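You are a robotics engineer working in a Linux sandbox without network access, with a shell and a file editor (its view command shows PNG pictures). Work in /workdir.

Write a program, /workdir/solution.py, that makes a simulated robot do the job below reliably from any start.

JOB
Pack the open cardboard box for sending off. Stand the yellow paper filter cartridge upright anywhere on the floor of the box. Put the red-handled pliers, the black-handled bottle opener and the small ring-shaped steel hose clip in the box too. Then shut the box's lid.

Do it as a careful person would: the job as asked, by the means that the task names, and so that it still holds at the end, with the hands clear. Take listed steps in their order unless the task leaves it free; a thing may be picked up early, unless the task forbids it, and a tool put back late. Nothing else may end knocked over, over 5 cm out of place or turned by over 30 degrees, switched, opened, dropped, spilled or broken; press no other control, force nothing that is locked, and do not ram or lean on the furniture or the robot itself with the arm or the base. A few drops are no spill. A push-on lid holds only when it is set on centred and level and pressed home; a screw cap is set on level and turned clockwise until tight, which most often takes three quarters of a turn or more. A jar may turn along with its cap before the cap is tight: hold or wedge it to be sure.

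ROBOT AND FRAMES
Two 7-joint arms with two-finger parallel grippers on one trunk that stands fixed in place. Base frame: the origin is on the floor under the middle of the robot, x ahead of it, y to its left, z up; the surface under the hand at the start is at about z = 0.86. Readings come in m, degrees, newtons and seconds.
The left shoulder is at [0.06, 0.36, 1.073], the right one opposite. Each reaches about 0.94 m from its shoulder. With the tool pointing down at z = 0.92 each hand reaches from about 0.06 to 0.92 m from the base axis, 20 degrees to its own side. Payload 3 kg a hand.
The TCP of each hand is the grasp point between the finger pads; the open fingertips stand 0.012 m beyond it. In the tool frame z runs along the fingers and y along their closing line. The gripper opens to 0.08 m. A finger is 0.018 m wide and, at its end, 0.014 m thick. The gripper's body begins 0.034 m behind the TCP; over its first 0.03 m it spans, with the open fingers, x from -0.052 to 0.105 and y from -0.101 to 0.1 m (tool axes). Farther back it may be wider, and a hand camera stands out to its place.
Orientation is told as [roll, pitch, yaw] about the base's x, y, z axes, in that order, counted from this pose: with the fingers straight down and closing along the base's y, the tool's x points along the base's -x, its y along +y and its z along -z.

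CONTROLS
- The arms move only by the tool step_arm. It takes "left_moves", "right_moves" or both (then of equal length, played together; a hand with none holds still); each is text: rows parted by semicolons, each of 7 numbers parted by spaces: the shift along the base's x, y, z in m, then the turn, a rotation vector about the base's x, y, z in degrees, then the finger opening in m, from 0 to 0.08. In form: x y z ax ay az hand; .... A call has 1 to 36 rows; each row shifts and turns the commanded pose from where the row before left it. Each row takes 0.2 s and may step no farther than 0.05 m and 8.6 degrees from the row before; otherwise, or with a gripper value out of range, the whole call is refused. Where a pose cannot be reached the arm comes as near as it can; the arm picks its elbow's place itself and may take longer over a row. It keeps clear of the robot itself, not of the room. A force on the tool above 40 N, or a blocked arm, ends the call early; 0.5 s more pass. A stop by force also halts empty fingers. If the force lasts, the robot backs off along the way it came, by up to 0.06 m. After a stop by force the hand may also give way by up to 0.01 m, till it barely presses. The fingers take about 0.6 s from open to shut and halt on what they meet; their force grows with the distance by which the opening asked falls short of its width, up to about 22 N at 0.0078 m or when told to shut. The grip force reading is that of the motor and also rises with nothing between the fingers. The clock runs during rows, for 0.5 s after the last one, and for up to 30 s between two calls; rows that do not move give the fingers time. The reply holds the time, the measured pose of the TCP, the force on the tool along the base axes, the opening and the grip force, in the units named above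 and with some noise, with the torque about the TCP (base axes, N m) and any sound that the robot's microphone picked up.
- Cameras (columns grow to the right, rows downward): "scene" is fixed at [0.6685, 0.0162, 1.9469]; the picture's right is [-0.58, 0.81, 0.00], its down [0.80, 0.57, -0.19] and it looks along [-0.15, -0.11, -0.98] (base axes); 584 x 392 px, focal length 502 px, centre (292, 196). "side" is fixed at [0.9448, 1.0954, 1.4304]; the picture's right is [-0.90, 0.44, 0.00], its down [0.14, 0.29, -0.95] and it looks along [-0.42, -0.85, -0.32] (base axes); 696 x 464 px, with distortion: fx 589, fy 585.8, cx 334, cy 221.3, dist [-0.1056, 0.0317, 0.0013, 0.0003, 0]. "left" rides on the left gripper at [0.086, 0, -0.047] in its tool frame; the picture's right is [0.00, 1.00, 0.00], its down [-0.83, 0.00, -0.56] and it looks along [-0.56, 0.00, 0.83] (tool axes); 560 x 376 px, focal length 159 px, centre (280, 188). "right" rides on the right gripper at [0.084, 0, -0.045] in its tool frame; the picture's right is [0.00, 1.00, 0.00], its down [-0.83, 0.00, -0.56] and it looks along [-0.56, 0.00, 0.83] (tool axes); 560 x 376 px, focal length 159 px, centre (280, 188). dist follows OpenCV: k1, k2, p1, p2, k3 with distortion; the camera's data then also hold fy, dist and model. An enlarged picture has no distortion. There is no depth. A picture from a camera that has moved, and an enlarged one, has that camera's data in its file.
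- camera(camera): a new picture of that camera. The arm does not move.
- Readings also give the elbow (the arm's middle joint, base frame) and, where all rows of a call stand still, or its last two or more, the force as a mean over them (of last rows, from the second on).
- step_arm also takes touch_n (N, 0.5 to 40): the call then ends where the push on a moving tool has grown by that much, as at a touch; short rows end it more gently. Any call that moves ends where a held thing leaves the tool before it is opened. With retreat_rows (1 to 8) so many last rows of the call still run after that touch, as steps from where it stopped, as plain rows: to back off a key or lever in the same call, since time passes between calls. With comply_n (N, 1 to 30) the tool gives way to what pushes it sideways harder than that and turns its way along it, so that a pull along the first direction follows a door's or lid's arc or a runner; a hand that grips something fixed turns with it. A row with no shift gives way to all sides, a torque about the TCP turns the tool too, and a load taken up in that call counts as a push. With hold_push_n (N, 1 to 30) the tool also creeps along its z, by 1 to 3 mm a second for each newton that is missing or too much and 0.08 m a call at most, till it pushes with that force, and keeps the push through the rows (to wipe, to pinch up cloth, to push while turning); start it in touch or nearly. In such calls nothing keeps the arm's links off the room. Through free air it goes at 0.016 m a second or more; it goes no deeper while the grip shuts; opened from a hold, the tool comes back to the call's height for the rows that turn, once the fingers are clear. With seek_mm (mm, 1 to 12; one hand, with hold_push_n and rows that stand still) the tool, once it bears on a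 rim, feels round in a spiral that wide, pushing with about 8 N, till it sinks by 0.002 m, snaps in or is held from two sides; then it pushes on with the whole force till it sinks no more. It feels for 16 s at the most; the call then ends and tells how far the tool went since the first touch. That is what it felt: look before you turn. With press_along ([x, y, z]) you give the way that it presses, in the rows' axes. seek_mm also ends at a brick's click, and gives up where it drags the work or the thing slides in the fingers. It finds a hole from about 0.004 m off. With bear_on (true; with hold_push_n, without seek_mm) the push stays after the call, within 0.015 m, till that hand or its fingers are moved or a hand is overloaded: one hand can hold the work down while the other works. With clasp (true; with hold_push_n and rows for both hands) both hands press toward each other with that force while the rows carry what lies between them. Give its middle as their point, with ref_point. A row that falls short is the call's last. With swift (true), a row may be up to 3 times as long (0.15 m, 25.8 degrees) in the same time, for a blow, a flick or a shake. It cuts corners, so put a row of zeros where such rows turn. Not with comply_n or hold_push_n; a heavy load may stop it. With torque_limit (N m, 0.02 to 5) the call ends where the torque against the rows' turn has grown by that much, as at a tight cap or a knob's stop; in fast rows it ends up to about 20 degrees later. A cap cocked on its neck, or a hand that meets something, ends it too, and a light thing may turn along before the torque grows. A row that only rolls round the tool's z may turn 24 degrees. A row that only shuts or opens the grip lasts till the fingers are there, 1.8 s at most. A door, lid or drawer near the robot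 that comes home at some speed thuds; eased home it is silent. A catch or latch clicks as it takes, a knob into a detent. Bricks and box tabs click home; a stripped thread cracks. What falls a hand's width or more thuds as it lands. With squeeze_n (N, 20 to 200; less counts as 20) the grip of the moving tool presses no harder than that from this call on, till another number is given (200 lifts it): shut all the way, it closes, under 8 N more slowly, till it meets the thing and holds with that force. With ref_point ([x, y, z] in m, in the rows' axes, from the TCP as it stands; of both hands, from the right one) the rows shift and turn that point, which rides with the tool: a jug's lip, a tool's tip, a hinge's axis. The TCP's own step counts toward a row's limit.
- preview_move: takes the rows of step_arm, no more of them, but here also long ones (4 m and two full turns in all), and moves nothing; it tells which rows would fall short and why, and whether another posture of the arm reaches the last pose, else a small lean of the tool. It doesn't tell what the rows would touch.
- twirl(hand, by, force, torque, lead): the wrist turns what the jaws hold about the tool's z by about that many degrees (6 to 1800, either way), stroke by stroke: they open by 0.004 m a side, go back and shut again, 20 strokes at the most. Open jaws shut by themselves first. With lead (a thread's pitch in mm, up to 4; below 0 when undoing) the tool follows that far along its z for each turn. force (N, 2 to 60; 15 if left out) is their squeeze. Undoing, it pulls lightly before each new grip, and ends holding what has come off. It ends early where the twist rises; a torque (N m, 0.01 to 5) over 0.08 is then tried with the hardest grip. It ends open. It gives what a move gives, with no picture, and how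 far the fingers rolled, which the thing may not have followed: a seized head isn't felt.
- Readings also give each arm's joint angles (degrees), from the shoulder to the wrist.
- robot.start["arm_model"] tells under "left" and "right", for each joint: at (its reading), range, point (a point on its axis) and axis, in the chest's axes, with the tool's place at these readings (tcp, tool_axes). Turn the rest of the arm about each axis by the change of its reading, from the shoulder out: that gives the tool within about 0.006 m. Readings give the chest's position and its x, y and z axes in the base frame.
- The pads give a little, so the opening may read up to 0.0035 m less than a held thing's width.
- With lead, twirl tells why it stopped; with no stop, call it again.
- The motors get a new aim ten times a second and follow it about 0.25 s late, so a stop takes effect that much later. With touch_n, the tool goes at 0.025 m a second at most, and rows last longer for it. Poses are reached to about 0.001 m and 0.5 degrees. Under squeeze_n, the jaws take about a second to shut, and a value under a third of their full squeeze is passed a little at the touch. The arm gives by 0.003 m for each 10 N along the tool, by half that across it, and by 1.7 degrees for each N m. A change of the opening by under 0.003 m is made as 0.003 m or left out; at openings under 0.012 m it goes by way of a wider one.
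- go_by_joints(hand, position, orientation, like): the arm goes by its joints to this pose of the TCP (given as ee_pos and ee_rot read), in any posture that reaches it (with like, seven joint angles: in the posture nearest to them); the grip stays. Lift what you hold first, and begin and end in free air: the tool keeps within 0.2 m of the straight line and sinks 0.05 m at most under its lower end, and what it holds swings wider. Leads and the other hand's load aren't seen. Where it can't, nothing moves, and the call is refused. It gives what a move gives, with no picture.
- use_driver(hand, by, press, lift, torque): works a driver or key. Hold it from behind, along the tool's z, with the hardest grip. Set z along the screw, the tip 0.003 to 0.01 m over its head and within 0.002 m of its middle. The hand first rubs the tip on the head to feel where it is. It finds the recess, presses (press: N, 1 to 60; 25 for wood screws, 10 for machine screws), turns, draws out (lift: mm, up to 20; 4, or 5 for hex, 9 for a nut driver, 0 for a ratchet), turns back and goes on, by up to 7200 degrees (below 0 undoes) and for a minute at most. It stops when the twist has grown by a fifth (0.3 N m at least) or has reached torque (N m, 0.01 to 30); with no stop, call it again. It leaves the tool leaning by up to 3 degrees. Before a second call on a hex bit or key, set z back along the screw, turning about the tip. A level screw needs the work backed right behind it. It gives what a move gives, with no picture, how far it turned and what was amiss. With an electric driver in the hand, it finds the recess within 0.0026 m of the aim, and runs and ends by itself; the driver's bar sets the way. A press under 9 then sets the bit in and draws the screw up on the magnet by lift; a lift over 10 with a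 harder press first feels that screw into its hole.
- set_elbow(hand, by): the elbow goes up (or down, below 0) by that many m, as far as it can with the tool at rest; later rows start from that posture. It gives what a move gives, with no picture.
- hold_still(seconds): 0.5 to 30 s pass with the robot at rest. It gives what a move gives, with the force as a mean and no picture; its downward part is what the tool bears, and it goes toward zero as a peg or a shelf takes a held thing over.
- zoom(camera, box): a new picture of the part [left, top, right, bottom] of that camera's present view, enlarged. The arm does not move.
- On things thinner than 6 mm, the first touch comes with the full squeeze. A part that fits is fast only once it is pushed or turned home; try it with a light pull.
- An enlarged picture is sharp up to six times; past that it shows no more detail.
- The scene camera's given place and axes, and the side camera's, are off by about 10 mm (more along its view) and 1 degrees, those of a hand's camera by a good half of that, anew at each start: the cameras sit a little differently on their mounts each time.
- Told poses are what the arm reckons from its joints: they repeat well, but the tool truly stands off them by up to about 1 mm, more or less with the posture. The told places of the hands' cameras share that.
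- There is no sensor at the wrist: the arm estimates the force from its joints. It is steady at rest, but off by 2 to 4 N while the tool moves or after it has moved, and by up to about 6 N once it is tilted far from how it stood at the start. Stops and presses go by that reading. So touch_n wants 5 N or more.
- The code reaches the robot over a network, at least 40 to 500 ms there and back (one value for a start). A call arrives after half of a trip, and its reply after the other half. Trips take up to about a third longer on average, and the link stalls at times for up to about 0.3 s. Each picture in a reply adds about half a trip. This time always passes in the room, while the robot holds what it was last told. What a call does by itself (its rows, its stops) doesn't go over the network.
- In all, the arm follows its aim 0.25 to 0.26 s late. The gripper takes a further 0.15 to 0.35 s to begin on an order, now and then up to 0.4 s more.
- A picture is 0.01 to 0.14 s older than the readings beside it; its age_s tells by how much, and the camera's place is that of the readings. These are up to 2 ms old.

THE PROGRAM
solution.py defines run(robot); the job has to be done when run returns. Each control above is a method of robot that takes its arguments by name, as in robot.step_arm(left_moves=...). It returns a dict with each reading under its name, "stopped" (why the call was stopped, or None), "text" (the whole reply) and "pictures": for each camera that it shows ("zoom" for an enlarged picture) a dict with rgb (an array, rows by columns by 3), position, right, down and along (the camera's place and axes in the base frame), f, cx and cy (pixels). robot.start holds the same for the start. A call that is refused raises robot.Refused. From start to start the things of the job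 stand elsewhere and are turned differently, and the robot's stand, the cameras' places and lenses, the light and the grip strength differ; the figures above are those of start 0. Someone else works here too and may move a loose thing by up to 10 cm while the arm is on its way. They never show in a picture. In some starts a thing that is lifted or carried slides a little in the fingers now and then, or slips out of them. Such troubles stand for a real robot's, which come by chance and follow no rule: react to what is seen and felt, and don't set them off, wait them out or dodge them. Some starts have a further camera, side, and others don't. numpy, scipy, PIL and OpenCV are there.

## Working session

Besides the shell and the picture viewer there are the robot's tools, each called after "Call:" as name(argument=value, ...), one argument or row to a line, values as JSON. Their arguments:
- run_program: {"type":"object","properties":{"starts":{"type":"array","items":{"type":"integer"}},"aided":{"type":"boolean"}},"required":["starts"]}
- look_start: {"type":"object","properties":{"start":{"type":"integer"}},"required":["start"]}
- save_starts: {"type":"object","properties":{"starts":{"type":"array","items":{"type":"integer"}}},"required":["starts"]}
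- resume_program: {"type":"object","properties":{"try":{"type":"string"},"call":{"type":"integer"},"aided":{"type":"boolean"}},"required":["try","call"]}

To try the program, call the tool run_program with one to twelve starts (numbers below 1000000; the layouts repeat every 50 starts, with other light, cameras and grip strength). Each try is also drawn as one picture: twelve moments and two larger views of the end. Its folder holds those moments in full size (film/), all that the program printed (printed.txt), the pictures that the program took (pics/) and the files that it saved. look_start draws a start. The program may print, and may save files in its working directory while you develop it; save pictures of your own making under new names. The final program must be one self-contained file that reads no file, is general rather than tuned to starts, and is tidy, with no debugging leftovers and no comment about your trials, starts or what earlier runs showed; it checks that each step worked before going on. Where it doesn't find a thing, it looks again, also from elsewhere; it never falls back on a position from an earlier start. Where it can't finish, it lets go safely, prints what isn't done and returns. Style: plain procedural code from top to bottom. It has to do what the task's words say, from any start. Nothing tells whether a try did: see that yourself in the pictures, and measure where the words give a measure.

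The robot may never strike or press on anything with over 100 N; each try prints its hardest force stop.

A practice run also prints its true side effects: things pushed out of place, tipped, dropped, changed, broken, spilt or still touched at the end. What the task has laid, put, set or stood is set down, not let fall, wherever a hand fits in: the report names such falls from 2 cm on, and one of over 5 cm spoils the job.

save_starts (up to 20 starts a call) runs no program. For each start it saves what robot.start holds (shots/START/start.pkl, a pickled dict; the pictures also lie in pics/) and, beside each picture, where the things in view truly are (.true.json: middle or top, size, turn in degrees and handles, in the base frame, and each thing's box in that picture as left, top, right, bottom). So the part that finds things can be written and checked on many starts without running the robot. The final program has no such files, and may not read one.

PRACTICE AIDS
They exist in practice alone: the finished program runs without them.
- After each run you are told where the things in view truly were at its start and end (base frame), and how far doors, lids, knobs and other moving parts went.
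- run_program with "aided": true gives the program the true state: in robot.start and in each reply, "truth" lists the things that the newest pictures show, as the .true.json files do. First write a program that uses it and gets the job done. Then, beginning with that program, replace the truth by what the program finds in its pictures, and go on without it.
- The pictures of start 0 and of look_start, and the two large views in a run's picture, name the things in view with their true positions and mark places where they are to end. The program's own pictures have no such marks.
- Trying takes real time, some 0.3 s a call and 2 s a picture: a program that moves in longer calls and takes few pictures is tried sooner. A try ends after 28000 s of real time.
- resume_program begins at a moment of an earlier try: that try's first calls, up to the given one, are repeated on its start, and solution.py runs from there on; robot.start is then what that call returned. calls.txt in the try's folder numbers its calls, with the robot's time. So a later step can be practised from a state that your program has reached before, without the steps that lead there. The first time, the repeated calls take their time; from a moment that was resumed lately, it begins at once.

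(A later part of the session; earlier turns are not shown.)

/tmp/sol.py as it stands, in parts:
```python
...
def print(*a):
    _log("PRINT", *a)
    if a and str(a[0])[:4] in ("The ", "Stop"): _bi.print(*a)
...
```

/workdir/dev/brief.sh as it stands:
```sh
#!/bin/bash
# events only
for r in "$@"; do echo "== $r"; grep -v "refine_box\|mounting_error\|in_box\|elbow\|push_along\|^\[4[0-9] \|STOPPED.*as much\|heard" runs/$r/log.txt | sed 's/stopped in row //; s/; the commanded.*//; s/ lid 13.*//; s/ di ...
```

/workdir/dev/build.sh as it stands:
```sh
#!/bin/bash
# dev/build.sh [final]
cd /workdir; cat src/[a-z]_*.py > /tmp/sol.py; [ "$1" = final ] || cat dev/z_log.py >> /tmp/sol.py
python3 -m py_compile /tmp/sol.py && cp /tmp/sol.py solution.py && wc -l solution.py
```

```bash
cd /workdir && dev/brief.sh 017_start20 017_start22 | cut -c1-150
```

```text
== 017_start20
[56 111s] close_look filter 0.94 err [0.4 1.6] 0 tilt 0
[59 114s] close_look filter 0.96 err [0.  1.9] 0 tilt 0
[59 114s] approach filter right True cost 0.3 lean 0 open 0.078
[76 143s] release f[-62  20  25]/-155/t0
[85 158s] close_look pliers 0.92 err [-1.   0.4] -0 tilt 1
[88 161s] close_look pliers 0.91 err [-0.6  1. ] -0 tilt 1
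[88 161s] approach pliers left True cost 2.1 lean 0 open 0.080
[95 177s]   held pliers off [-1  1 -1] yaw 1 tilt 12 op 0.0475 F 34.5 z 0.986
[97 180s] STOPPED 8 (left hand): the held thing left the tool
[97 180s]   held pliers off [   8   14 -116] yaw -24 tilt 1 op 0.0384 F 0.0 z 0.995
[97 180s] PRINT the pliers slipped out of the fingers
[102 190s] on_bench pliers 0.00 err [1.2 0.3] -0 tilt 1
[110 204s] close_look opener 0.72 err [-0.6 -0.6] -1 tilt 0
[113 208s] close_look opener 0.74 err [-0.4 -0.7] -2 tilt 0
[113 208s] approach opener left True cost 1.4 lean 0 open 0.055
[120 223s]   held opener off [-7  0  0] yaw 0 tilt 3 op 0.0184 F 37.1 z 0.980
[122 228s]   held opener off [-8  0  0] yaw 0 tilt 5 op 0.0184 F 36.6 z 0.996
[124 230s] PRINT there is no room for the opener in the box
[126 239s]   held opener off [-13   0   0] yaw -0 tilt 1 op 0.0173 F 36.8 z 0.964
[128 244s]   held opener off [-13   0   0] yaw 1 tilt 2 op 0.0173 F 36.9 z 0.948
[130 245s]   held opener off [-13   0   0] yaw 0 tilt 1 op 0.0173 F 37.5 z 0.947
[132 248s]   held opener off [-13   0   0] yaw 0 tilt 1 op 0.0173 F 37.0 z 0.888
[134 250s]   held opener off [-13   0   0] yaw 0 tilt 1 op 0.0173 F 37.2 z 0.878
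[137 254s] release f[-63  20  25]/-156/t0 p[-14 -30   8]/-172/t1
[140 257s] close_look opener 0.76 err [-0.  -0.7] -1 tilt 0
[143 260s] close_look opener 0.72 err [-0.1 -0.4] -1 tilt 0
[146 264s] close_look opener 0.79 err [ 0.6 -0.7] -2 tilt 0
[146 264s] approach opener left True cost 1.3 lean 0 open 0.055
[153 274s] STOPPED 10 (left hand): the held thing left the tool
[153 274s]   held opener off [ -6  -2 -76] yaw 6 tilt 8 op 0.011 F 0.1 z 0.954
[153 274s] PRINT the opener slipped out of the fingers
[157 278s] on_bench opener 0.61 err [ 1.3 -2. ] -2 tilt 18
[164 294s] close_look opener 0.59 err [ 4.1 -4. ] -4 tilt 18
[167 298s] close_look opener 0.46 err [ 7.  -7.7] -9 tilt 18
[167 298s] approach opener right True cost 0.9 lean 0 open 0.055
[174 308s] STOPPED 11 (right hand): the held thing left the tool
[174 308s]   held opener off [  5  28 -88] yaw 5 tilt 160 op 0.011 F 0.1 z 0.961
[174 308s] PRINT the opener slipped out of the fingers
[179 320s] on_bench opener 0.69 err [-1.8 -1. ] -5 tilt 161
[190 332s] close_look opener 0.77 err [-1.4  3. ] 1 tilt 161
[193 335s] close_look opener 0.77 err [-1.8  3. ] 1 tilt 161
[193 335s] approach opener left False cost 2.9 lean 0 open 0.056
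[198 343s]   held opener off [-1  2 -5] yaw 1 tilt 160 op 0.0215 F 37.1 z 0.947
[200 347s]   held opener off [-1  1 -5] yaw 1 tilt 159 op 0.0215 F 37.5 z 0.946
[202 348s]   held opener off [-1  0 -5] yaw 1 tilt 160 op 0.0215 F 36.9 z 0.947
[204 352s]   held opener off [-2  1 -5] yaw 1 tilt 159 op 0.0215 F 36.8 z 0.889
[206 354s]   held opener off [-1  1 -5] yaw 1 tilt 160 op 0.0215 F 37.0 z 0.877
[209 357s] release f[-63  20  25]/-156/t0 p[-14 -30   8]/-172/t1
[214 370s] close_look opener 0.71 err [-3.1 -1.5] -6 tilt 161
[217 373s] close_look opener 0.57 err [-5.4 -2.2] -8 tilt 161
[217 373s] approach opener right True cost 0.8 lean 0 open 0.055
[222 381s]   held opener off [ 1  2 -6] yaw 2 tilt 172 op 0.0196 F 36.7 z 0.948
[224 388s]   held opener off [ 1  0 -5] yaw -0 tilt 172 op 0.0196 F 37.5 z 0.996
[227 390s]   held opener off [ 2  1 -5] yaw -0 tilt 173 op 0.0196 F 37.1 z 0.967
[229 394s]   held opener off [ 1  0 -5] yaw -1 tilt 173 op 0.0196 F 36.8 z 0.909
[231 396s]   held opener off [ 1  0 -5] yaw -1 tilt 173 op 0.0196 F 36.3 z 0.896
[234 399s] release f[-63  20  25]/-156/t0 p[-14 -30   8]/-172/t1 o[ 32 -23  12]/-175/t171
[240 413s] close_look clip 0.84 err [1. 0.] 14 tilt 0
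[243 418s] close_look clip 0.83 err [ 0.9 -0.1] 17 tilt 0
[243 418s] approach clip right True cost 0.3 lean 0 open 0.079
[260 446s] release f[-63  20  25]/-156/t0 p[-14 -30   8]/-172/t1 o[ 32 -23  12]/-175/t171 c[24 21 13]/76/t16
[313 549s] PRINT The box is packed and shut.
[315 553s] END f[-63  20  25]/-156/t0 p[-13 -29   8]/-172/t1 o[ 33 -22  12]/-175/t171 c[25 22 13]/76/t16 lid -0.0 flap 100.0 
== 017_start22
[56 113s] close_look filter 0.98 err [-0.5 -1.6] -0 tilt 0
[59 116s] close_look filter 0.97 err [0.9 0.2] -0 tilt 0
[59 116s] approach filter right True cost 0.7 lean 25 open 0.078
[66 133s]   held filter off [-1  1  0] yaw -0 tilt 25 op 0.0431 F 39.0 z 1.029
[78 150s] release f[-62  24  25]/147/t0
[84 158s] close_look pliers 0.91 err [ 1.4 -0.5] -0 tilt 1
[87 162s] close_look pliers 0.91 err [ 1.8 -0.4] -0 tilt 1
[87 162s] approach pliers right True cost 1.6 lean 0 open 0.080
[94 178s] STOPPED 35 (right hand): the held thing left the tool
[94 178s]   held pliers off [  19  -10 -152] yaw -7 tilt 146 op 0.0384 F 0.1 z 1.033
[94 178s] PRINT the pliers slipped out of the fingers
[97 182s] on_bench pliers 0.00 err [-31.9  -8.2] 21 tilt 146
[112 210s] close_look opener 0.73 err [ 0.7 -0.1] -1 tilt 0
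[115 213s] close_look opener 0.69 err [-0.5  0.9] -3 tilt 0
[115 213s] approach opener left False cost 1.9 lean 0 open 0.055
[131 238s] release f[-75  41  25]/152/t0 p[-28   2  13]/-156/t146
[137 252s] close_look opener 0.79 err [-0.7 -0.8] -1 tilt 0
[140 256s] close_look opener 0.81 err [-0.9 -0.9] -1 tilt 0
[140 256s] approach opener right True cost 0.4 lean 0 open 0.055
[147 268s] STOPPED 19 (right hand): the held thing left the tool
[147 268s]   held opener off [ -31  -32 -108] yaw -16 tilt 160 op 0.0106 F 0.0 z 0.979
[147 268s] PRINT the opener slipped out of the fingers
[150 270s] on_bench opener 0.59 err [-1.4  1.5] -0 tilt 161
[160 282s] close_look opener 0.85 err [-0.4  0.7] -2 tilt 161
[163 285s] close_look opener 0.84 err [0.3 0.2] -3 tilt 161
[163 285s] approach opener right False cost 3.9 lean 28 open 0.055
[168 292s]   held opener off [ 0  1 -5] yaw 2 tilt 162 op 0.0188 F 39.0 z 0.945
[170 296s]   held opener off [ 1  2 -4] yaw 3 tilt 162 op 0.0188 F 38.6 z 0.951
[172 297s]   held opener off [ 0  2 -5] yaw 2 tilt 162 op 0.0188 F 39.1 z 0.949
[174 301s]   held opener off [ 0  2 -4] yaw 2 tilt 162 op 0.0188 F 38.4 z 0.892
[176 303s]   held opener off [ 0  1 -5] yaw 2 tilt 162 op 0.0188 F 39.0 z 0.880
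[179 306s] release f[-75  41  25]/152/t0 p[-27   2  13]/-157/t149
[183 311s] close_look opener 0.77 err [-1.4 -1.8] -1 tilt 161
[186 314s] close_look opener 0.80 err [-1.5 -1.8] -1 tilt 161
[186 314s] approach opener right True cost 0.4 lean 0 open 0.055
[191 321s] STOPPED 5 (right hand): the held thing left the tool
[191 321s]   held opener off [ -2  -2 -75] yaw 4 tilt 165 op 0.0 F 30.1 z 0.948
[191 321s] PRINT the opener slipped out of the fingers
[198 333s] on_bench opener 0.70 err [1.6 0.4] -3 tilt 161
[203 346s] close_look opener 0.77 err [-2.3 -1.5] 1 tilt 161
[206 349s] close_look opener 0.78 err [-1.6 -1.2] -0 tilt 161
[206 349s] approach opener right True cost 0.4 lean 0 open 0.055
[211 356s]   held opener off [-2  0 -4] yaw -1 tilt 160 op 0.019 F 38.5 z 0.946
[213 365s]   held opener off [-2  1 -4] yaw -2 tilt 166 op 0.019 F 39.2 z 1.018
[215 366s]   held opener off [-3  1 -4] yaw -2 tilt 166 op 0.019 F 39.0 z 0.996
[222 374s]   held opener off [-2  0 -4] yaw -2 tilt 166 op 0.019 F 39.3 z 0.896
[225 377s] release f[-75  41  25]/152/t0 p[-27   2  13]/-157/t149 o[ 37 -21   7]/-163/t161
[231 392s] close_look clip 0.85 err [ 0.6 -2. ] 4 tilt 0
[234 397s] close_look clip 0.78 err [ 1.  -2.3] -0 tilt 0
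[234 397s] approach clip right True cost 2.9 lean 0 open 0.079
[241 408s] STOPPED 6 (right hand): the held thing left the tool
[241 408s]   held clip off [ 64   6 -87] yaw -0 tilt 1 op 0.0078 F 3.2 z 0.962
[241 408s] PRINT the clip slipped out of the fingers
[244 412s] on_bench clip 0.72 err [-0.1 -1.6] 14 tilt 0
[247 424s] close_look clip 0.88 err [ 0.3 -2. ] -1 tilt 0
[250 428s] close_look clip 0.80 err [ 0.8 -2.8] 0 tilt 0
[250 428s] approach clip right True cost 2.9 lean 0 open 0.079
[264 450s]   held clip off [ 2  0 -1] yaw -0 tilt 9 op 0.0397 F 36.7 z 0.896
[267 453s] release f[-75  41  25]/152/t0 p[-27   2  13]/-157/t149 o[ 37 -21   7]/-163/t160 c[23 -9 16]/-179/t36
[273 461s] on_bench clip 0.00 err [ 6.  -0.1] 11 tilt 36
[288 477s] fresh_steel [0.561 0.322 0.86 ] 0.09 true [0.58, -0.268, 0.878]
[295 485s] fresh_steel [ 0.819 -0.015  0.86 ] 0.09 true [0.58, -0.268, 0.878]
[302 495s] fresh_steel [ 0.681 -0.006  0.86 ] 0.13 true [0.58, -0.268, 0.878]
[311 507s] fresh_steel [ 0.813 -0.206  0.86 ] 0.04 true [0.58, -0.268, 0.878]
[318 515s] fresh_steel [0.819 0.11  0.86 ] 0.40 true [0.58, -0.268, 0.878]
[321 523s] clip_from_above clip 0.66 err [203.8 347.6] -75 tilt 36 lying False yaw -179
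[334 550s] close_look clip 0.66 err [203.8 347.6] -75 tilt 36
[337 554s] close_look clip 0.66 err [203.8 347.6] -75 tilt 36
[337 554s] approach clip left False cost 4.5 lean 28 open 0.079
[339 558s] PRINT the fingers met something on their way to the clip
[344 567s] on_bench clip 0.27 err [238.9 266. ] -74 tilt 36
[351 572s] fresh_steel [0.56  0.323 0.86 ] 0.09 true [0.58, -0.268, 0.878]
[358 581s] fresh_steel [0.659 0.214 0.86 ] 0.08 true [0.58, -0.268, 0.878]
[365 590s] fresh_steel [ 0.682 -0.006  0.86 ] 0.14 true [0.58, -0.268, 0.878]
[374 602s] fresh_steel [ 0.357 -0.158  0.86 ] 0.04 true [0.58, -0.268, 0.878]
[381 611s] fresh_steel [ 0.339 -0.016  0.86 ] 0.26 true [0.58, -0.268, 0.878]
[388 620s] fresh_steel [0.56  0.082 0.86 ] 0.06 true [0.58, -0.268, 0.878]
[456 722s] PRINT the clip was not found
[461 732s] on_bench clip 0.25 err [215.  374.8] -52 tilt 36
[468 738s] fresh_steel [0.819 0.218 0.86 ] 0.11 true [0.58, -0.268, 0.878]
[475 746s] fresh_steel [0.703 0.234 0.86 ] 0.09 true [0.58, -0.268, 0.878]
[482 756s] fresh_steel [ 0.681 -0.005  0.86 ] 0.13 true [0.58, -0.268, 0.878]
[491 768s] fresh_steel [ 0.819 -0.191  0.86 ] 0.29 true [0.58, -0.268, 0.878]
[498 775s] fresh_steel [0.819 0.117 0.86 ] 0.38 true [0.58, -0.268, 0.878]
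[502 784s] clip_from_above clip 0.69 err [203.9 357.7] 107 tilt 36 lying False yaw 3
[515 811s] close_look clip 0.69 err [203.9 357.7] 107 tilt 36
[518 816s] close_look clip 0.69 err [203.9 357.7] 107 tilt 36
[518 816s] approach clip left False cost 4.5 lean 28 open 0.079
[520 821s] PRINT the fingers met something on their way to the clip
[525 830s] on_bench clip 0.30 err [220.7 375.5] -76 tilt 36
[532 835s] fresh_steel [0.561 0.323 0.86 ] 0.09 true [0.58, -0.268, 0.878]
[539 845s] fresh_steel [0.351 0.    0.86 ] 0.18 true [0.58, -0.268, 0.878]
[546 855s] fresh_steel [ 0.682 -0.005  0.86 ] 0.13 true [0.58, -0.268, 0.878]
[555 867s] fresh_steel [ 0.819 -0.191  0.86 ] 0.20 true [0.58, -0.268, 0.878]
[562 876s] fresh_steel [0.82  0.093 0.86 ] 0.50 true [0.58, -0.268, 0.878]
[565 884s] clip_from_above clip 0.62 err [205.4 358.2] 107 tilt 36 lying False yaw 3
[577 909s] close_look clip 0.62 err [205.4 358.2] 107 tilt 36
[580 914s] close_look clip 0.62 err [205.4 358.2] 107 tilt 36
[580 914s] approach clip left False cost 4.5 lean 28 open 0.079
[582 919s] PRINT the fingers met something on their way to the clip
[587 927s] on_bench clip 0.28 err [221.4 249. ] -76 tilt 36
[594 933s] fresh_steel [0.819 0.307 0.86 ] 0.10 true [0.58, -0.268, 0.878]
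[601 942s] fresh_steel [0.78  0.028 0.86 ] 0.26 true [0.58, -0.268, 0.878]
[608 952s] fresh_steel [ 0.811 -0.019  0.86 ] 0.26 true [0.58, -0.268, 0.878]
[617 966s] fresh_steel [ 0.818 -0.19   0.86 ] 0.29 true [0.58, -0.268, 0.878]
[624 975s] fresh_steel [0.778 0.027 0.86 ] 0.19 true [0.58, -0.268, 0.878]
[631 985s] fresh_steel [0.804 0.044 0.86 ] 0.20 true [0.58, -0.268, 0.878]
[700 1091s] PRINT the clip was not found
[700 1091s] PRINT Stopped: the clip was not found. Not packed: clip. The lid is not shut.
[702 1097s] END f[-75  41  25]/152/t0 p[-27   2  13]/-157/t149 o[ 37 -21   7]/-163/t160 c[23 -9 16]/-179/t36
```

```bash
cd /workdir && cat runs/017_start16/log.txt | grep -v "elbow\|mounting" | sed 's/stopped in row //; s/; the commanded.*//' | cut -c1-170 | head -70
```

```text
[46 50s] refine_box box 0.933 lid 130.8 flap 63 err [-0.7  1.9] 0.4 true lid 130.1 flap 59.0 front 0.0 at 0.594 -0.331 -88.0
[46 50s] on_bench filter 0.62 err [0.2 1.1] 0 tilt 0
[46 50s] on_bench filter 0.92 err [-1.  0.] 0 tilt 0
[46 50s] on_bench pliers 0.95 err [-0.2  1.1] 0 tilt 1
[46 50s] on_bench opener 0.71 err [-0.4  0.2] 3 tilt 0
[46 50s] on_bench opener 0.77 err [-0.3  0.7] 1 tilt 0
[46 50s] on_bench clip 0.88 err [-1.7  1. ] -4 tilt 0
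[52 91s] refine_box box 0.959 lid 132.8 flap 65 err [-0.8  0.3] 0.3 true lid 130.1 flap 59.0 front 0.0 at 0.594 -0.331 -88.0
[55 107s] close_look filter 0.86 err [1.3 1.5] 0 tilt 0
[58 112s] close_look filter 0.88 err [0.5 1.8] 0 tilt 0
[61 117s] close_look filter 0.94 err [0.5 2.2] 0 tilt 0
[64 120s] close_look filter 0.95 err [0.3 2.7] 0 tilt 0
[64 120s] approach filter right direct True cost 0.3 lean 0 open 0.078
[71 132s] STOPPED 18 (right hand): the held thing left the tool
[71 132s] heard: thud
[71 132s]   held filter off [  6  23 -89] yaw 0 tilt 0 op 0.034 F 0.1 z 0.995
[71 132s] PRINT the filter slipped out of the fingers
[74 134s] on_bench filter 0.00 err [2.5 0.6] -0 tilt 0
[77 137s] refine_box box 0.967 lid 132.8 flap 65 err [-1.   0.9] 0.2 true lid 130.1 flap 59.0 front -0.0 at 0.594 -0.331 -88.0
[77 137s] in_box filter 1.00 err [1.2 1.1] -0 tilt 0
[80 143s] in_box filter 1.00 err [2.1 0.2] 0 tilt 0
[80 143s] close_look filter 1.00 err [2.1 0.2] 0 tilt 0
[83 146s] in_box filter 1.00 err [1.5 0.4] 0 tilt 0
[83 146s] close_look filter 1.00 err [1.5 0.4] 0 tilt 0
[83 146s] approach filter right direct True cost 0.6 lean 0 open 0.078
[91 161s] refine_box box 0.750 lid 132.8 flap 65 err [118.8  25.3] -0.1 true lid 130.8 flap 59.0 front 0.0 at 0.627 -0.485 -88.0
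[91 161s] PRINT the box is not as it was last seen
[102 176s] release f[-93  -7  25]/-90/t0 lid 131.1 flap 59.0 front 0.0
[123 192s] refine_box box 0.935 lid 133.1 flap 64 err [-0.6  2.8] 0.0 true lid 131.1 flap 59.0 front 0.0 at 0.594 -0.337 -88.0
[129 207s] refine_box box 0.953 lid 133.3 flap 64 err [-0.7  0.2] -0.0 true lid 131.1 flap 59.0 front 0.0 at 0.594 -0.337 -88.0
[132 215s] in_box filter 0.99 err [ 1.3 -0.3] 0 tilt 0
[132 215s] close_look filter 0.99 err [ 1.3 -0.3] 0 tilt 0
[135 218s] in_box filter 0.99 err [ 1.3 -0.4] 0 tilt 0
[135 218s] close_look filter 0.99 err [ 1.3 -0.4] 0 tilt 0
[135 218s] approach filter right direct True cost 0.8 lean 0 open 0.078
[143 233s] refine_box box 0.820 lid 133.3 flap 64 err [-87.5  66.7] -105.3 true lid 131.5 flap 59.1 front 0.0 at 0.628 -0.491 -88.0
[143 233s] PRINT the box is not as it was last seen
[154 247s] release f[-94  -7  25]/-90/t0 lid 131.7 flap 59.1 front 0.0
[175 263s] refine_box box 0.939 lid 133.1 flap 63 err [-1.2  2.4] 0.2 true lid 131.7 flap 59.1 front 0.0 at 0.592 -0.34 -90.0
[181 278s] refine_box box 0.948 lid 134.3 flap 64 err [-0.5 -0.1] 0.3 true lid 131.7 flap 59.1 front 0.0 at 0.592 -0.34 -90.0
[184 285s] in_box filter 0.98 err [ 1.4 -1.1] 0 tilt 0
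[184 285s] close_look filter 0.98 err [ 1.4 -1.1] 0 tilt 0
[187 288s] in_box filter 0.98 err [ 1.7 -1.5] -0 tilt 0
[187 288s] close_look filter 0.98 err [ 1.7 -1.5] -0 tilt 0
[187 288s] approach filter right direct True cost 0.4 lean 0 open 0.078
[195 303s] refine_box box 0.746 lid 134.3 flap 64 err [118.2  27.2] 0.2 true lid 132.2 flap 59.1 front 0.0 at 0.62 -0.495 -90.0
[195 303s] PRINT the box is not as it was last seen
[206 319s] release f[-94  -6  25]/-90/t0 lid 132.4 flap 59.1 front 0.0
[227 334s] refine_box box 0.935 lid 134.4 flap 64 err [-1.2  3.2] -0.1 true lid 132.4 flap 59.1 front 0.0 at 0.591 -0.342 -90.0
[233 349s] refine_box box 0.946 lid 135.1 flap 63 err [-1.2 -0.3] 0.0 true lid 132.4 flap 59.1 front 0.0 at 0.591 -0.342 -90.0
[236 357s] in_box filter 0.99 err [ 1.7 -1.1] -0 tilt 0
[236 357s] close_look filter 0.99 err [ 1.7 -1.1] -0 tilt 0
[239 360s] in_box filter 0.99 err [ 1.6 -1.2] -0 tilt 0
[239 360s] close_look filter 0.99 err [ 1.6 -1.2] -0 tilt 0
[239 360s] approach filter right direct True cost 0.4 lean 0 open 0.078
[247 375s] refine_box box 0.815 lid 135.1 flap 63 err [-87.2  65. ] -103.5 true lid 132.9 flap 59.1 front 0.0 at 0.617 -0.496 -90.0
[247 375s] PRINT the box is not as it was last seen
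[258 389s] release f[-94  -7  25]/-90/t0 lid 133.1 flap 59.1 front 0.0
[279 404s] refine_box box 0.938 lid 135.8 flap 63 err [-1.6  1. ] 0.0 true lid 133.1 flap 59.1 front 0.0 at 0.592 -0.344 -90.0
[285 420s] refine_box box 0.947 lid 135.3 flap 64 err [-0.9 -0.4] 0.4 true lid 133.1 flap 59.1 front 0.0 at 0.592 -0.344 -90.0
[288 427s] in_box filter 0.98 err [ 1.4 -1.1] 0 tilt 0
[288 427s] close_look filter 0.98 err [ 1.4 -1.1] 0 tilt 0
[291 430s] in_box filter 0.99 err [ 2.2 -1.1] -0 tilt 0
[291 430s] close_look filter 0.99 err [ 2.2 -1.1] -0 tilt 0
[291 430s] approach filter right direct True cost 0.4 lean 0 open 0.078
[299 445s] refine_box box 0.829 lid 135.3 flap 64 err [-87.2  65.4] -104.1 true lid 133.6 flap 59.1 front 0.0 at 0.619 -0.498 -90.0
[299 445s] PRINT the box is not as it was last seen
[310 460s] release f[-93  -5  25]/-90/t0 lid 133.8 flap 59.1 front 0.0
[331 475s] refine_box box 0.926 lid 135.7 flap 62 err [-0.6  2.6] -0.1 true lid 133.8 flap 59.1 front 0.0 at 0.591 -0.346 -90.0
[337 490s] refine_box box 0.947 lid 135.8 flap 63 err [-0.3  0.5] -0.1 true lid 133.8 flap 59.1 front 0.0 at 0.591 -0.346 -90.0
```

```bash
cd /workdir && ls runs/015_start7 runs/017_start20; cat dev/tr.py; python3 dev/tr.py 017_start20 left 88 100;  python3 dev/tr.py 017_start22 right 87 96; grep -h "slipped" runs/01[3-7]*/log.txt | sed 's/.*PRINT//' | sort | uniq -c; grep -B2 "slipped" runs/01[3-7]*/log.txt | grep "held" | grep off | sed 's/runs.//; s/.log.txt.//' | cut -c1-120
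```

```text
runs/015_start7:
calls.txt
film
film.png
log.txt
pics
printed.txt
rec.pkl
solution.py

runs/017_start20:
calls.txt
film
film.png
log.txt
pics
printed.txt
rec.pkl
solution.py
import pickle,sys,numpy as np
np.set_printoptions(suppress=True,linewidth=200,precision=4)
D=pickle.load(open(f'/workdir/runs/{sys.argv[1]}/rec.pkl','rb')); h=sys.argv[2]
for c,r in D['track']:
    if int(sys.argv[3])<=c<=int(sys.argv[4]): print(c,r['time_s'],r[h+'_ee_pos'],r[h+'_ee_rot'],'F',r[h+'_contact_force'],'T',r[h+'_wrist_torque'],'op',r[h+'_opening'],r[h+'_grasp_force'],(r['stopped'] or '')[:50])
90 164.7 [0.5062, 0.3925, 0.8759] [-0.3, 0.0, 60.7] F [-0.2, -1.2, 1.0] T [0.11, -0.01, -0.05] op 0.08 0.1 
91 166.8 [0.5063, 0.3925, 0.876] [-0.4, 0.0, 60.7] F [0.2, -1.5, 1.3] T [0.11, 0.0, -0.08] op 0.0483 37.3 
93 168.8 [0.5068, 0.3915, 0.9464] [0.0, 0.5, 61.1] F [0.0, -0.2, -1.1] T [0.05, 0.03, -0.03] op 0.0483 36.4 
95 177.4 [0.5648, -0.1267, 0.9862] [5.3, -2.7, -83.0] F [0.7, -0.3, -1.4] T [0.19, 0.11, 0.03] op 0.0475 34.5 
97 179.9 [0.5736, -0.2268, 0.9947] [6.7, -0.4, -107.2] F [-0.6, 0.6, 0.3] T [-0.14, -0.02, -0.07] op 0.0384 0.0 stopped in row 8 (left hand): the held thing left 
99 186.8 [0.3995, 0.559, 1.2495] [-0.2, -0.3, 0.3] F [-0.2, -0.2, 1.2] T [-0.07, -0.11, -0.05] op 0.08 0.0 
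89 165.4 [0.5587, 0.0899, 0.8762] [0.4, 0.0, 0.4] F [-1.4, -0.9, 2.6] T [0.1, -0.27, 0.11] op 0.08 0.0 
90 167.3 [0.5586, 0.09, 0.8765] [0.4, 0.0, 0.4] F [-1.4, -0.8, 2.5] T [0.09, -0.28, 0.1] op 0.0483 39.3 
92 169.5 [0.559, 0.0889, 0.9479] [-0.7, -0.3, -0.6] F [-2.5, 0.5, -1.2] T [-0.06, -0.27, -0.07] op 0.0483 38.3 
94 177.8 [0.5811, -0.2854, 1.0331] [6.8, 0.1, 105.9] F [-0.2, -0.2, 1.1] T [-0.04, -0.14, -0.02] op 0.0384 0.1 stopped in row 35 (right hand): the held thing lef
96 182.3 [0.5161, -0.2922, 1.1294] [-0.1, -0.2, 8.3] F [-0.8, 0.2, 0.9] T [-0.06, -0.2, 0.0] op 0.08 0.0 
      8  the clip slipped out of the fingers
      7  the filter slipped out of the fingers
     10  the opener slipped out of the fingers
      9  the pliers slipped out of the fingers
013_start0[149 235s]   held opener off [   3   27 -103] yaw 18 tilt 2 op 0.0 z 0.981
013_start9[78 129s]   held filter off [ -2   9 -26] yaw -0 tilt 0 op 0.0 z 0.925
013_start9[130 207s]   held pliers off [ -1  -2 -54] yaw -2 tilt 1 op 0.0156 z 0.930
013_start9[335 506s]   held clip off [-27 -88 -85] yaw 0 tilt 72 op 0.0 z 0.980
014_start2[103 184s]   held pliers off [  2   0 -69] yaw -2 tilt 1 op 0.0407 F 1.5 z 0.945
014_start2[127 220s]   held pliers off [  2   3 -69] yaw 2 tilt 1 op 0.0434 F 0.1 z 0.945
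014_start7[65 109s]   held filter off [  -5  -15 -246] yaw -0 tilt 0 op 0.0377 F 0.2 z 1.150
014_start7[145 243s]   held pliers off [ 14  74 -49] yaw -16 tilt 177 op 0.0433 F 0.1 z 0.926
014_start7[296 473s]   held clip off [-28 -14 -70] yaw 0 tilt 0 op 0.0306 F 0.1 z 0.945
014_start9[73 124s]   held filter off [ -4   2 -63] yaw -0 tilt 0 op 0.0379 F 0.0 z 0.962
014_start9[294 463s]   held clip off [ 21  -3 -62] yaw -0 tilt 0 op 0.0342 F 0.0 z 0.937
015_start14[99 163s]   held pliers off [  0  -5 -67] yaw 4 tilt 3 op 0.0394 F 0.0 z 0.946
015_start15[141 264s]   held opener off [ 10   2 -69] yaw -8 tilt 0 op 0.0113 F 0.2 z 0.947
015_start16[124 208s]   held pliers off [-18 -68 -86] yaw 3 tilt 179 op 0.0384 F 0.1 z 0.964
015_start7[67 126s]   held filter off [   5   -7 -173] yaw 0 tilt 0 op 0.0355 F 0.1 z 1.079
015_start7[216 357s]   held clip off [ 44  34 -57] yaw 0 tilt 91 op 0.0304 F 0.0 z 0.945
016_start7[55 449s]   held clip off [ -5   4 -53] yaw 0 tilt 91 op 0.0396 F 0.0 z 0.941
016_start7[85 505s]   held clip off [ 31   3 -63] yaw -0 tilt 175 op 0.0397 F 0.1 z 0.936
017_start16[71 132s]   held filter off [  6  23 -89] yaw 0 tilt 0 op 0.034 F 0.1 z 0.995
017_start19[66 137s]   held filter off [ 39   6 -97] yaw 0 tilt 0 op 0.0333 F 0.0 z 1.002
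017_start19[145 283s]   held pliers off [  3  -2 -68] yaw -3 tilt 1 op 0.0384 F 0.0 z 0.944
017_start19[226 440s]   held clip off [-16 -23 -89] yaw 0 tilt 4 op 0.0301 F 0.0 z 0.968
017_start20[97 180s]   held pliers off [   8   14 -116] yaw -24 tilt 1 op 0.0384 F 0.0 z 0.995
017_start20[153 274s]   held opener off [ -6  -2 -76] yaw 6 tilt 8 op 0.011 F 0.1 z 0.954
017_start20[174 308s]   held opener off [  5  28 -88] yaw 5 tilt 160 op 0.011 F 0.1 z 0.961
017_start22[94 178s]   held pliers off [  19  -10 -152] yaw -7 tilt 146 op 0.0384 F 0.1 z 1.033
017_start22[147 268s]   held opener off [ -31  -32 -108] yaw -16 tilt 160 op 0.0106 F 0.0 z 0.979
017_start22[191 321s]   held opener off [ -2  -2 -75] yaw 4 tilt 165 op 0.0 F 30.1 z 0.948
017_start22[241 408s]   held clip off [ 64   6 -87] yaw -0 tilt 1 op 0.0078 F 3.2 z 0.962
017_start23[164 257s]   held opener off [-18 -11 -79] yaw 4 tilt 18 op 0.0 F 26.2 z 0.957
017_start23[178 273s]   held opener off [  4 -31 -71] yaw -8 tilt 136 op 0.0 F 29.7 z 0.947
017_start23[198 307s]   held opener off [ -3   0 -69] yaw -2 tilt 137 op 0.0126 F 0.1 z 0.947
017_start25[65 126s]   held filter off [ 38  -9 -78] yaw -0 tilt 0 op 0.0333 F 0.1 z 0.985
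017_start25[141 258s]   held opener off [ -5   0 -59] yaw -0 tilt 0 op 0.0118 F 0.1 z 0.947
```

```bash
cd /workdir && cat > solution.py <<'EOF'
def run(robot):
    print(robot.hold_still(seconds=1)['text'][:200])
EOF
python3 - <<'EOF'
from PIL import Image
import glob
print(sorted(glob.glob('/workdir/runs/017_start20/film/*')))
EOF
```

```text
['/workdir/runs/017_start20/film/00_0s.png', '/workdir/runs/017_start20/film/01_33s.png', '/workdir/runs/017_start20/film/02_52s.png', '/workdir/runs/017_start20/film/03_107s.png', '/workdir/runs/017_start20/film/04_139s.png', '/workdir/runs/017_start20/film/05_167s.png', '/workdir/runs/017_start20/film/06_211s.png', '/workdir/runs/017_start20/film/07_252s.png', '/workdir/runs/017_start20/film/08_316s.png', '/workdir/runs/017_start20/film/09_391s.png', '/workdir/runs/017_start20/film/10_460s.png', '/workdir/runs/017_start20/film/11_553s.png']
```

Call:
resume_program(
  try="017_start20",
  call=99,
  aided=true,
)

```text
start 20: the program ran to its end; ended at 189 s after 1 calls; force stops 0; side effects: pliers was dropped, not set down; pliers was let fall 11 cm into its place; picture: runs/018_start20/film.png
truly, at the start (base frame, m): new filter element middle [0.445, 0.124, 0.885], turned -150.0 degrees; cardboard box top [0.583, -0.252, 0.862], turned -139.0 degrees; pliers middle [0.502, 0.398, 0.868], turned -119.0 degrees; bottle opener middle [0.558, 0.216, 0.872], turned -111.0 degrees; hose clip middle [0.517, -0.018, 0.866], turned 160.0 degrees; cardboard box lid middle [0.66, -0.339, 0.977], turned to 130.1 degrees (shut 0.0, open 170.0); cardboard box tuck flap middle [0.687, -0.367, 1.048], turned to 59.0 degrees (shut 0.0, open 100.0); cardboard box front flap middle [0.534, -0.197, 0.89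], turned to 0.0 degrees (shut 0.0, open 88.0); cardboard box middle [0.583, -0.252, 0.891], turned -139.0 degrees
truly, at the end (base frame, m): new filter element middle [0.645, -0.228, 0.887], turned 65.0 degrees; cardboard box top [0.584, -0.254, 0.862], turned -139.0 degrees; pliers middle [0.581, -0.228, 0.87], turned 49.0 degrees; bottle opener middle [0.558, 0.216, 0.872], turned -111.0 degrees; hose clip middle [0.517, -0.018, 0.866], turned 160.0 degrees; cardboard box lid middle [0.661, -0.341, 0.977], turned to 130.2 degrees (shut 0.0, open 170.0); cardboard box tuck flap middle [0.688, -0.369, 1.048], turned to 59.0 degrees (shut 0.0, open 100.0)
truly, parts that move: cardboard box lid turns from 0 (shut) to 170 (open) degrees: 130.1 at the start, 130.1 to 130.2 on the way, 130.2 at the end; cardboard box tuck flap turns from 0 (shut) to 100 (open) degrees: 59 at the start, 59 to 59 on the way, 59 at the end; cardboard box front flap turns from 0 (shut) to 88 (open) degrees: 0 at the start, 0 to 0.1 on the way, 0.1 at the end; ratchet drive square turns from 0 (shut) to 360 (open) degrees: -0 at the start, -0 to -0 on the way, -0 at the end; socket tin lid turns from 0 (shut) to 129 (open) degrees: 129 at the start, 129 to 129 on the way, 129 at the end; bit ratchet drive socket turns from 0 (shut) to 360 (open) degrees: 0 at the start, 0 to 0 on the way, 0 at the end
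time_s: 188.6
left_ee_pos: [0.3997, 0.5588, 1.2496]
left_ee_rot: [-0.1, -0.3, 0.1]
left_contact_force: [-0.4, 0.8, 0.9]
left_mean force: [-0.41, 0.81, 0.92]
left_wrist_torque: [-0.22, -0.1, -0.11]
lef
```

Call:
resume_program(
  try="015_start7",
  call=69,
  aided=true,
)

```text
start 7: the program ran to its end; ended at 132 s after 1 calls; force stops 0; side effects: none; picture: runs/019_start7/film.png
truly, at the start (base frame, m): new filter element middle [0.546, 0.138, 0.885], turned -108.0 degrees; cardboard box top [0.597, -0.27, 0.862], turned -4.0 degrees; pliers middle [0.49, 0.357, 0.868], turned 108.0 degrees; bottle opener middle [0.592, 0.383, 0.872], turned 84.0 degrees; hose clip middle [0.657, 0.187, 0.866], turned 105.0 degrees; cardboard box lid middle [0.605, -0.154, 0.977], turned to 130.1 degrees (shut 0.0, open 170.0); cardboard box tuck flap middle [0.607, -0.115, 1.048], turned to 59.0 degrees (shut 0.0, open 100.0); cardboard box front flap middle [0.592, -0.343, 0.89], turned to 0.0 degrees (shut 0.0, open 88.0); cardboard box middle [0.597, -0.27, 0.891], turned -4.0 degrees; breaker bar head middle [0.776, 0.211, 0.866], turned to -0.0 degrees (shut 0.0, open 90.0); breaker bar middle [0.775, 0.146, 0.867], turned 89.0 degrees; long extension bar middle [0.785, 0.154, 0.866], turned -174.0 degrees; medium extension bar middle [0.795, 0.175, 0.866], turned 163.0 degrees; ratchet middle [0.804, 0.169, 0.871], turned -89.0 degrees; ratchet reversing dial middle [0.811, 0.124, 0.875], turned to 25.0 degrees (shut -25.0, open 25.0); socket tin middle [0.798, 0.15, 0.869], turned -90.0 degrees
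truly, at the end (base frame, m): new filter element middle [0.546, -0.239, 0.887], turned -108.0 degrees; cardboard box top [0.597, -0.27, 0.862], turned -4.0 degrees; pliers middle [0.49, 0.357, 0.868], turned 108.0 degrees; bottle opener middle [0.592, 0.383, 0.872], turned 84.0 degrees; hose clip middle [0.657, 0.187, 0.866], turned 105.0 degrees; cardboard box lid middle [0.605, -0.154, 0.977], turned to 130.1 degrees (shut 0.0, open 170.0); cardboard box tuck flap middle [0.607, -0.115, 1.048], turned to 59.0 degrees (shut 0.0, open 100.0); cardboard box middle [0.597, -0.27, 0.891], turned -4.0 degrees; cardboard box front flap middle [0.592, -0.343, 0.89], turned to -0.0 degrees (shut 0.0, open 88.0)
truly, parts that move: cardboard box lid turns from 0 (shut) to 170 (open) degrees: 130.1 at the start, 130.1 to 130.1 on the way, 130.1 at the end; cardboard box tuck flap turns from 0 (shut) to 100 (open) degrees: 59 at the start, 59 to 59 on the way, 59 at the end; cardboard box front flap turns from 0 (shut) to 88 (open) degrees: 0 at the start, 0 to 0 on the way, -0 at the end; breaker bar head turns from 0 (shut) to 90 (open) degrees: -0 at the start, -0 to -0 on the way, -0 at the end; ratchet reversing dial turns from -25 (shut) to 25 (open) degrees: 25 at the start, 25 to 25 on the way, 25 at the end; bit ratchet drive socket turns from 0 (shut) to 360 (open) degrees: 0 at the start, 0 to 0 on the way, 0 at the end
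time_s: 131.9
left_ee_pos: [0.4001, 0.5606, 1.2493]
left_ee_rot: [0.1, -0.1, 0.1]
left_contact_force: [0.7, -0.7, -0.6]
left_mean force: [0.64, -0.65, -0.61]
left_wrist_torque: [0.0, 0.1, 0.02]
left_o
```

```bash
cd /workdir && dev/build.sh && cat dev/slides.py dev/carries.py dev/grips.py; grep "held pliers" runs/01[2-7]*/log.txt | sed 's/runs.//; s/.log.txt.//' | cut -c1-110 | head -60
```

```text
1793 solution.py
exec(open('/workdir/dev/load.py').read())
DOWN=np.diag([-1.,1,-1])
for run in sys.argv[1:]:
    D=pickle.load(open(f'/workdir/runs/{run}/rec.pkl','rb')); last={}
    for c,r in D['track']:
        for h in ('left','right'):
            if r[h+'_grasp_force']<8 or r[h+'_opening']<.01: last.pop(h,None); continue
            R=Rotation.from_euler('xyz',r[h+'_ee_rot'],degrees=True).as_matrix()@DOWN; P=np.array(r[h+'_ee_pos'])
            ts=[(np.linalg.norm(np.array(t['centre'])-P),t) for t in r.get('truth') or [] if t['name'] in NM]
            if not ts or min(ts,key=lambda a:a[0])[0]>.06: continue
            t=min(ts,key=lambda a:a[0])[1]; q=R.T@(np.array(t['centre'])-P)*1e3
            if h in last and np.abs(q-last[h][0]).max()>3.2: print(run,NM[t['name']],'calls',last[h][1],c,'tool-frame',last[h][0],'->',q,'tilt',last[h][2],t['tilt'],'z %.3f->%.3f'%(last[h][3],P[2]),'op',r[h+'_opening'],'F',r[h+'_grasp_force'])
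            last[h]=(q,c,t['tilt'],P[2])
exec(open('/workdir/dev/load.py').read())
DOWN=np.diag([-1.,1,-1])
for run in sys.argv[1:]:
    D=pickle.load(open(f'/workdir/runs/{run}/rec.pkl','rb')); cur={}; out=[]
    for c,r in D['track']:
        for h in ('left','right'):
            P=np.array(r[h+'_ee_pos']); R=Rotation.from_euler('xyz',r[h+'_ee_rot'],degrees=True).as_matrix()@DOWN
            if r[h+'_grasp_force']>8 and r[h+'_opening']>.01:
                ts=[(np.linalg.norm(np.array(t['centre'])-P),t) for t in r.get('truth') or [] if t['name'] in NM]
                if ts and min(ts,key=lambda a:a[0])[0]<.06:
                    t=min(ts,key=lambda a:a[0])[1]; cur.setdefault(h,[]).append((NM[t['name']],r[h+'_opening'],t['tilt'],R.T@(mine(NM[t['name']],t)[0]-P),R,t))
            elif h in cur:
                L=cur.pop(h)
                if len(L)>2 and L[0][0] in ('pliers','opener'):
                    t=L[0][5]; x=-(L[0][4]@L[0][3])@heading(t['yaw'])
                    out.append('%s x%+.0f w%s t%s'%(L[0][0][0],x*1e3,'/'.join('%.1f'%(l[1]*1e3) for l in (L[0],L[1],L[2],L[-1])),'/'.join(str(l[2]) for l in L[:3])))
    print(run[4:],' | '.join(out[:6]))
import pickle,sys,numpy as np,re
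for run in sys.argv[1:]:
    D=pickle.load(open(f'/workdir/runs/{run}/rec.pkl','rb')); T=D['track']; o=[]
    for l in open(f'/workdir/runs/{run}/log.txt'):
        m=re.match(r'\[(\d+) \d+s\] approach (\w+) (\w+)',l)
        if m:
            c,n,h=int(m[1]),m[2],m[3]; t=[r for k,r in T if k>c][1:5]
            o.append('%s%s %s'%(n[0],h[0],'/'.join('%.0f'%r[h+'_grasp_force'] for r in t[:3]))+' %.1f'%(t[0][h+'_opening']*1e3))
    print(run,' | '.join(o))
012_start0[147 247s]   held pliers off [-4 -1 -3] yaw -2 tilt 13 op 0.0475 z 0.995
012_start0[150 252s]   held pliers off [-4 -1 -2] yaw -0 tilt 11 op 0.0475 z 0.946
012_start0[152 253s]   held pliers off [-5  0 -2] yaw -0 tilt 11 op 0.0475 z 0.946
012_start0[154 256s]   held pliers off [-5 -1 -3] yaw 0 tilt 9 op 0.0475 z 0.888
012_start0[156 258s]   held pliers off [-5 -1 -2] yaw 0 tilt 3 op 0.0475 z 0.878
012_start0[202 314s]   held pliers off [-5  0 -4] yaw -2 tilt 16 op 0.0475 z 0.996
012_start0[205 319s]   held pliers off [-5 -1 -4] yaw -1 tilt 13 op 0.0475 z 0.947
012_start0[207 320s]   held pliers off [-5 -1 -4] yaw 0 tilt 13 op 0.0475 z 0.946
012_start0[209 323s]   held pliers off [-5 -1 -3] yaw 0 tilt 8 op 0.0475 z 0.888
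012_start0[211 325s]   held pliers off [-6 -1 -4] yaw 0 tilt 4 op 0.0475 z 0.879
012_start0[257 382s]   held pliers off [-3 -1  0] yaw -0 tilt 7 op 0.0479 z 0.995
012_start0[260 387s]   held pliers off [-4 -1 -1] yaw -0 tilt 6 op 0.0477 z 0.946
012_start0[262 388s]   held pliers off [-4  0 -1] yaw -0 tilt 6 op 0.0477 z 0.946
012_start0[264 391s]   held pliers off [-4 -1 -1] yaw -0 tilt 6 op 0.0477 z 0.889
012_start0[266 393s]   held pliers off [-4 -1  0] yaw 0 tilt 1 op 0.0477 z 0.876
012_start0[319 458s]   held pliers off [ -2   5 -24] yaw -4 tilt 1 op 0.0378 z 0.900
012_start0[365 510s]   held pliers off [ -2  -1 -51] yaw -1 tilt 1 op 0.0 z 0.927
012_start0[382 533s]   held pliers off [-3  0 -1] yaw -1 tilt 10 op 0.0477 z 0.995
012_start0[385 538s]   held pliers off [-4 -1 -2] yaw 0 tilt 8 op 0.0477 z 0.946
012_start0[387 539s]   held pliers off [-3 -1 -1] yaw -0 tilt 7 op 0.0477 z 0.946
012_start0[389 540s]   held pliers off [ -3  -9 -42] yaw 8 tilt 5 op 0.038 z 0.922
012_start0[442 603s]   held pliers off [-4 -1 -2] yaw -1 tilt 6 op 0.0477 z 0.946
012_start0[444 606s]   held pliers off [-3 -1 -2] yaw -1 tilt 7 op 0.0477 z 0.888
012_start0[495 670s]   held pliers off [-4 -1 -1] yaw 0 tilt 7 op 0.0477 z 0.946
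012_start0[497 671s]   held pliers off [-4  0 -2] yaw 0 tilt 6 op 0.0477 z 0.946
012_start0[499 674s]   held pliers off [-4  0 -2] yaw 0 tilt 6 op 0.0477 z 0.888
012_start0[501 676s]   held pliers off [-4 -1 -1] yaw 0 tilt 1 op 0.0477 z 0.877
012_start0[735 959s]   held pliers off [ -1   1 -68] yaw 3 tilt 1 op 0.0 z 0.944
012_start0[752 978s]   held pliers off [ -16  -35 -105] yaw 15 tilt 179 op 0.0199 z 0.982
012_start0[767 1003s]   held pliers off [ 4 14  0] yaw -0 tilt 179 op 0.0485 z 0.946
012_start0[769 1009s]   held pliers off [ 4 15 -1] yaw -0 tilt 173 op 0.0485 z 0.995
012_start0[772 1011s]   held pliers off [ 4 15 -1] yaw -1 tilt 173 op 0.0485 z 0.965
012_start0[774 1014s]   held pliers off [ 4 15 -1] yaw -1 tilt 173 op 0.0485 z 0.908
012_start0[776 1016s]   held pliers off [ 4 15 -1] yaw -1 tilt 174 op 0.0485 z 0.895
012_start1[102 133s]   held pliers off [ 4 -1  0] yaw 0 tilt 1 op 0.0483 z 0.888
012_start1[104 135s]   held pliers off [ 4 -1  0] yaw -0 tilt 1 op 0.0483 z 0.876
012_start10[93 164s]   held pliers off [ 5 -1  0] yaw 0 tilt 2 op 0.0484 z 0.945
012_start10[98 172s]   held pliers off [ 4 -2 -1] yaw 0 tilt 6 op 0.0484 z 0.965
012_start3[103 181s]   held pliers off [4 0 0] yaw -0 tilt 1 op 0.0484 z 0.946
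012_start3[107 187s]   held pliers off [ 4 -1 -1] yaw -0 tilt 1 op 0.0485 z 0.946
012_start3[109 190s]   held pliers off [ 4 -1  0] yaw -0 tilt 1 op 0.0485 z 0.888
012_start3[111 193s]   held pliers off [ 4 -1  0] yaw -1 tilt 1 op 0.0485 z 0.876
012_start3[128 225s]   held pliers off [-3  0 -2] yaw 0 tilt 7 op 0.0476 z 0.995
012_start3[131 228s]   held pliers off [-3 -1 -2] yaw -0 tilt 7 op 0.0476 z 0.966
012_start3[133 231s]   held pliers off [-3 -1 -1] yaw -0 tilt 7 op 0.0476 z 0.907
012_start4[93 135s]   held pliers off [4 0 0] yaw 0 tilt 1 op 0.0484 z 0.946
012_start4[100 144s]   held pliers off [4 0 1] yaw 0 tilt 5 op 0.0484 z 0.907
012_start5[110 175s]   held pliers off [-4  0  0] yaw 0 tilt 1 op 0.0479 z 0.945
012_start5[118 187s]   held pliers off [-4 -1  0] yaw 0 tilt 1 op 0.0479 z 0.876
012_start6[111 151s]   held pliers off [ 4 -1  0] yaw 1 tilt 1 op 0.0485 z 0.946
012_start6[134 186s]   held pliers off [ 4 -1 -1] yaw -0 tilt 1 op 0.0485 z 0.946
012_start6[139 191s]   held pliers off [ 4  0 -1] yaw 0 tilt 6 op 0.0485 z 0.965
012_start6[141 194s]   held pliers off [4 0 0] yaw 0 tilt 6 op 0.0485 z 0.907
012_start7[119 188s]   held pliers off [4 0 0] yaw 0 tilt 1 op 0.0485 z 0.945
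012_start7[121 194s]   held pliers off [ 4 -1  0] yaw 0 tilt 6 op 0.0486 z 0.996
012_start7[124 197s]   held pliers off [4 0 0] yaw 1 tilt 6 op 0.0486 z 0.965
012_start7[126 200s]   held pliers off [4 0 0] yaw 0 tilt 6 op 0.0486 z 0.907
012_start7[128 202s]   held pliers off [4 0 0] yaw 1 tilt 5 op 0.0486 z 0.895
012_start9[287 476s]   held pliers off [ 4 -1  0] yaw 0 tilt 1 op 0.0485 z 0.947
012_start9[289 482s]   held pliers off [ 4 -1  0] yaw 0 tilt 1 op 0.0485 z 0.945
```

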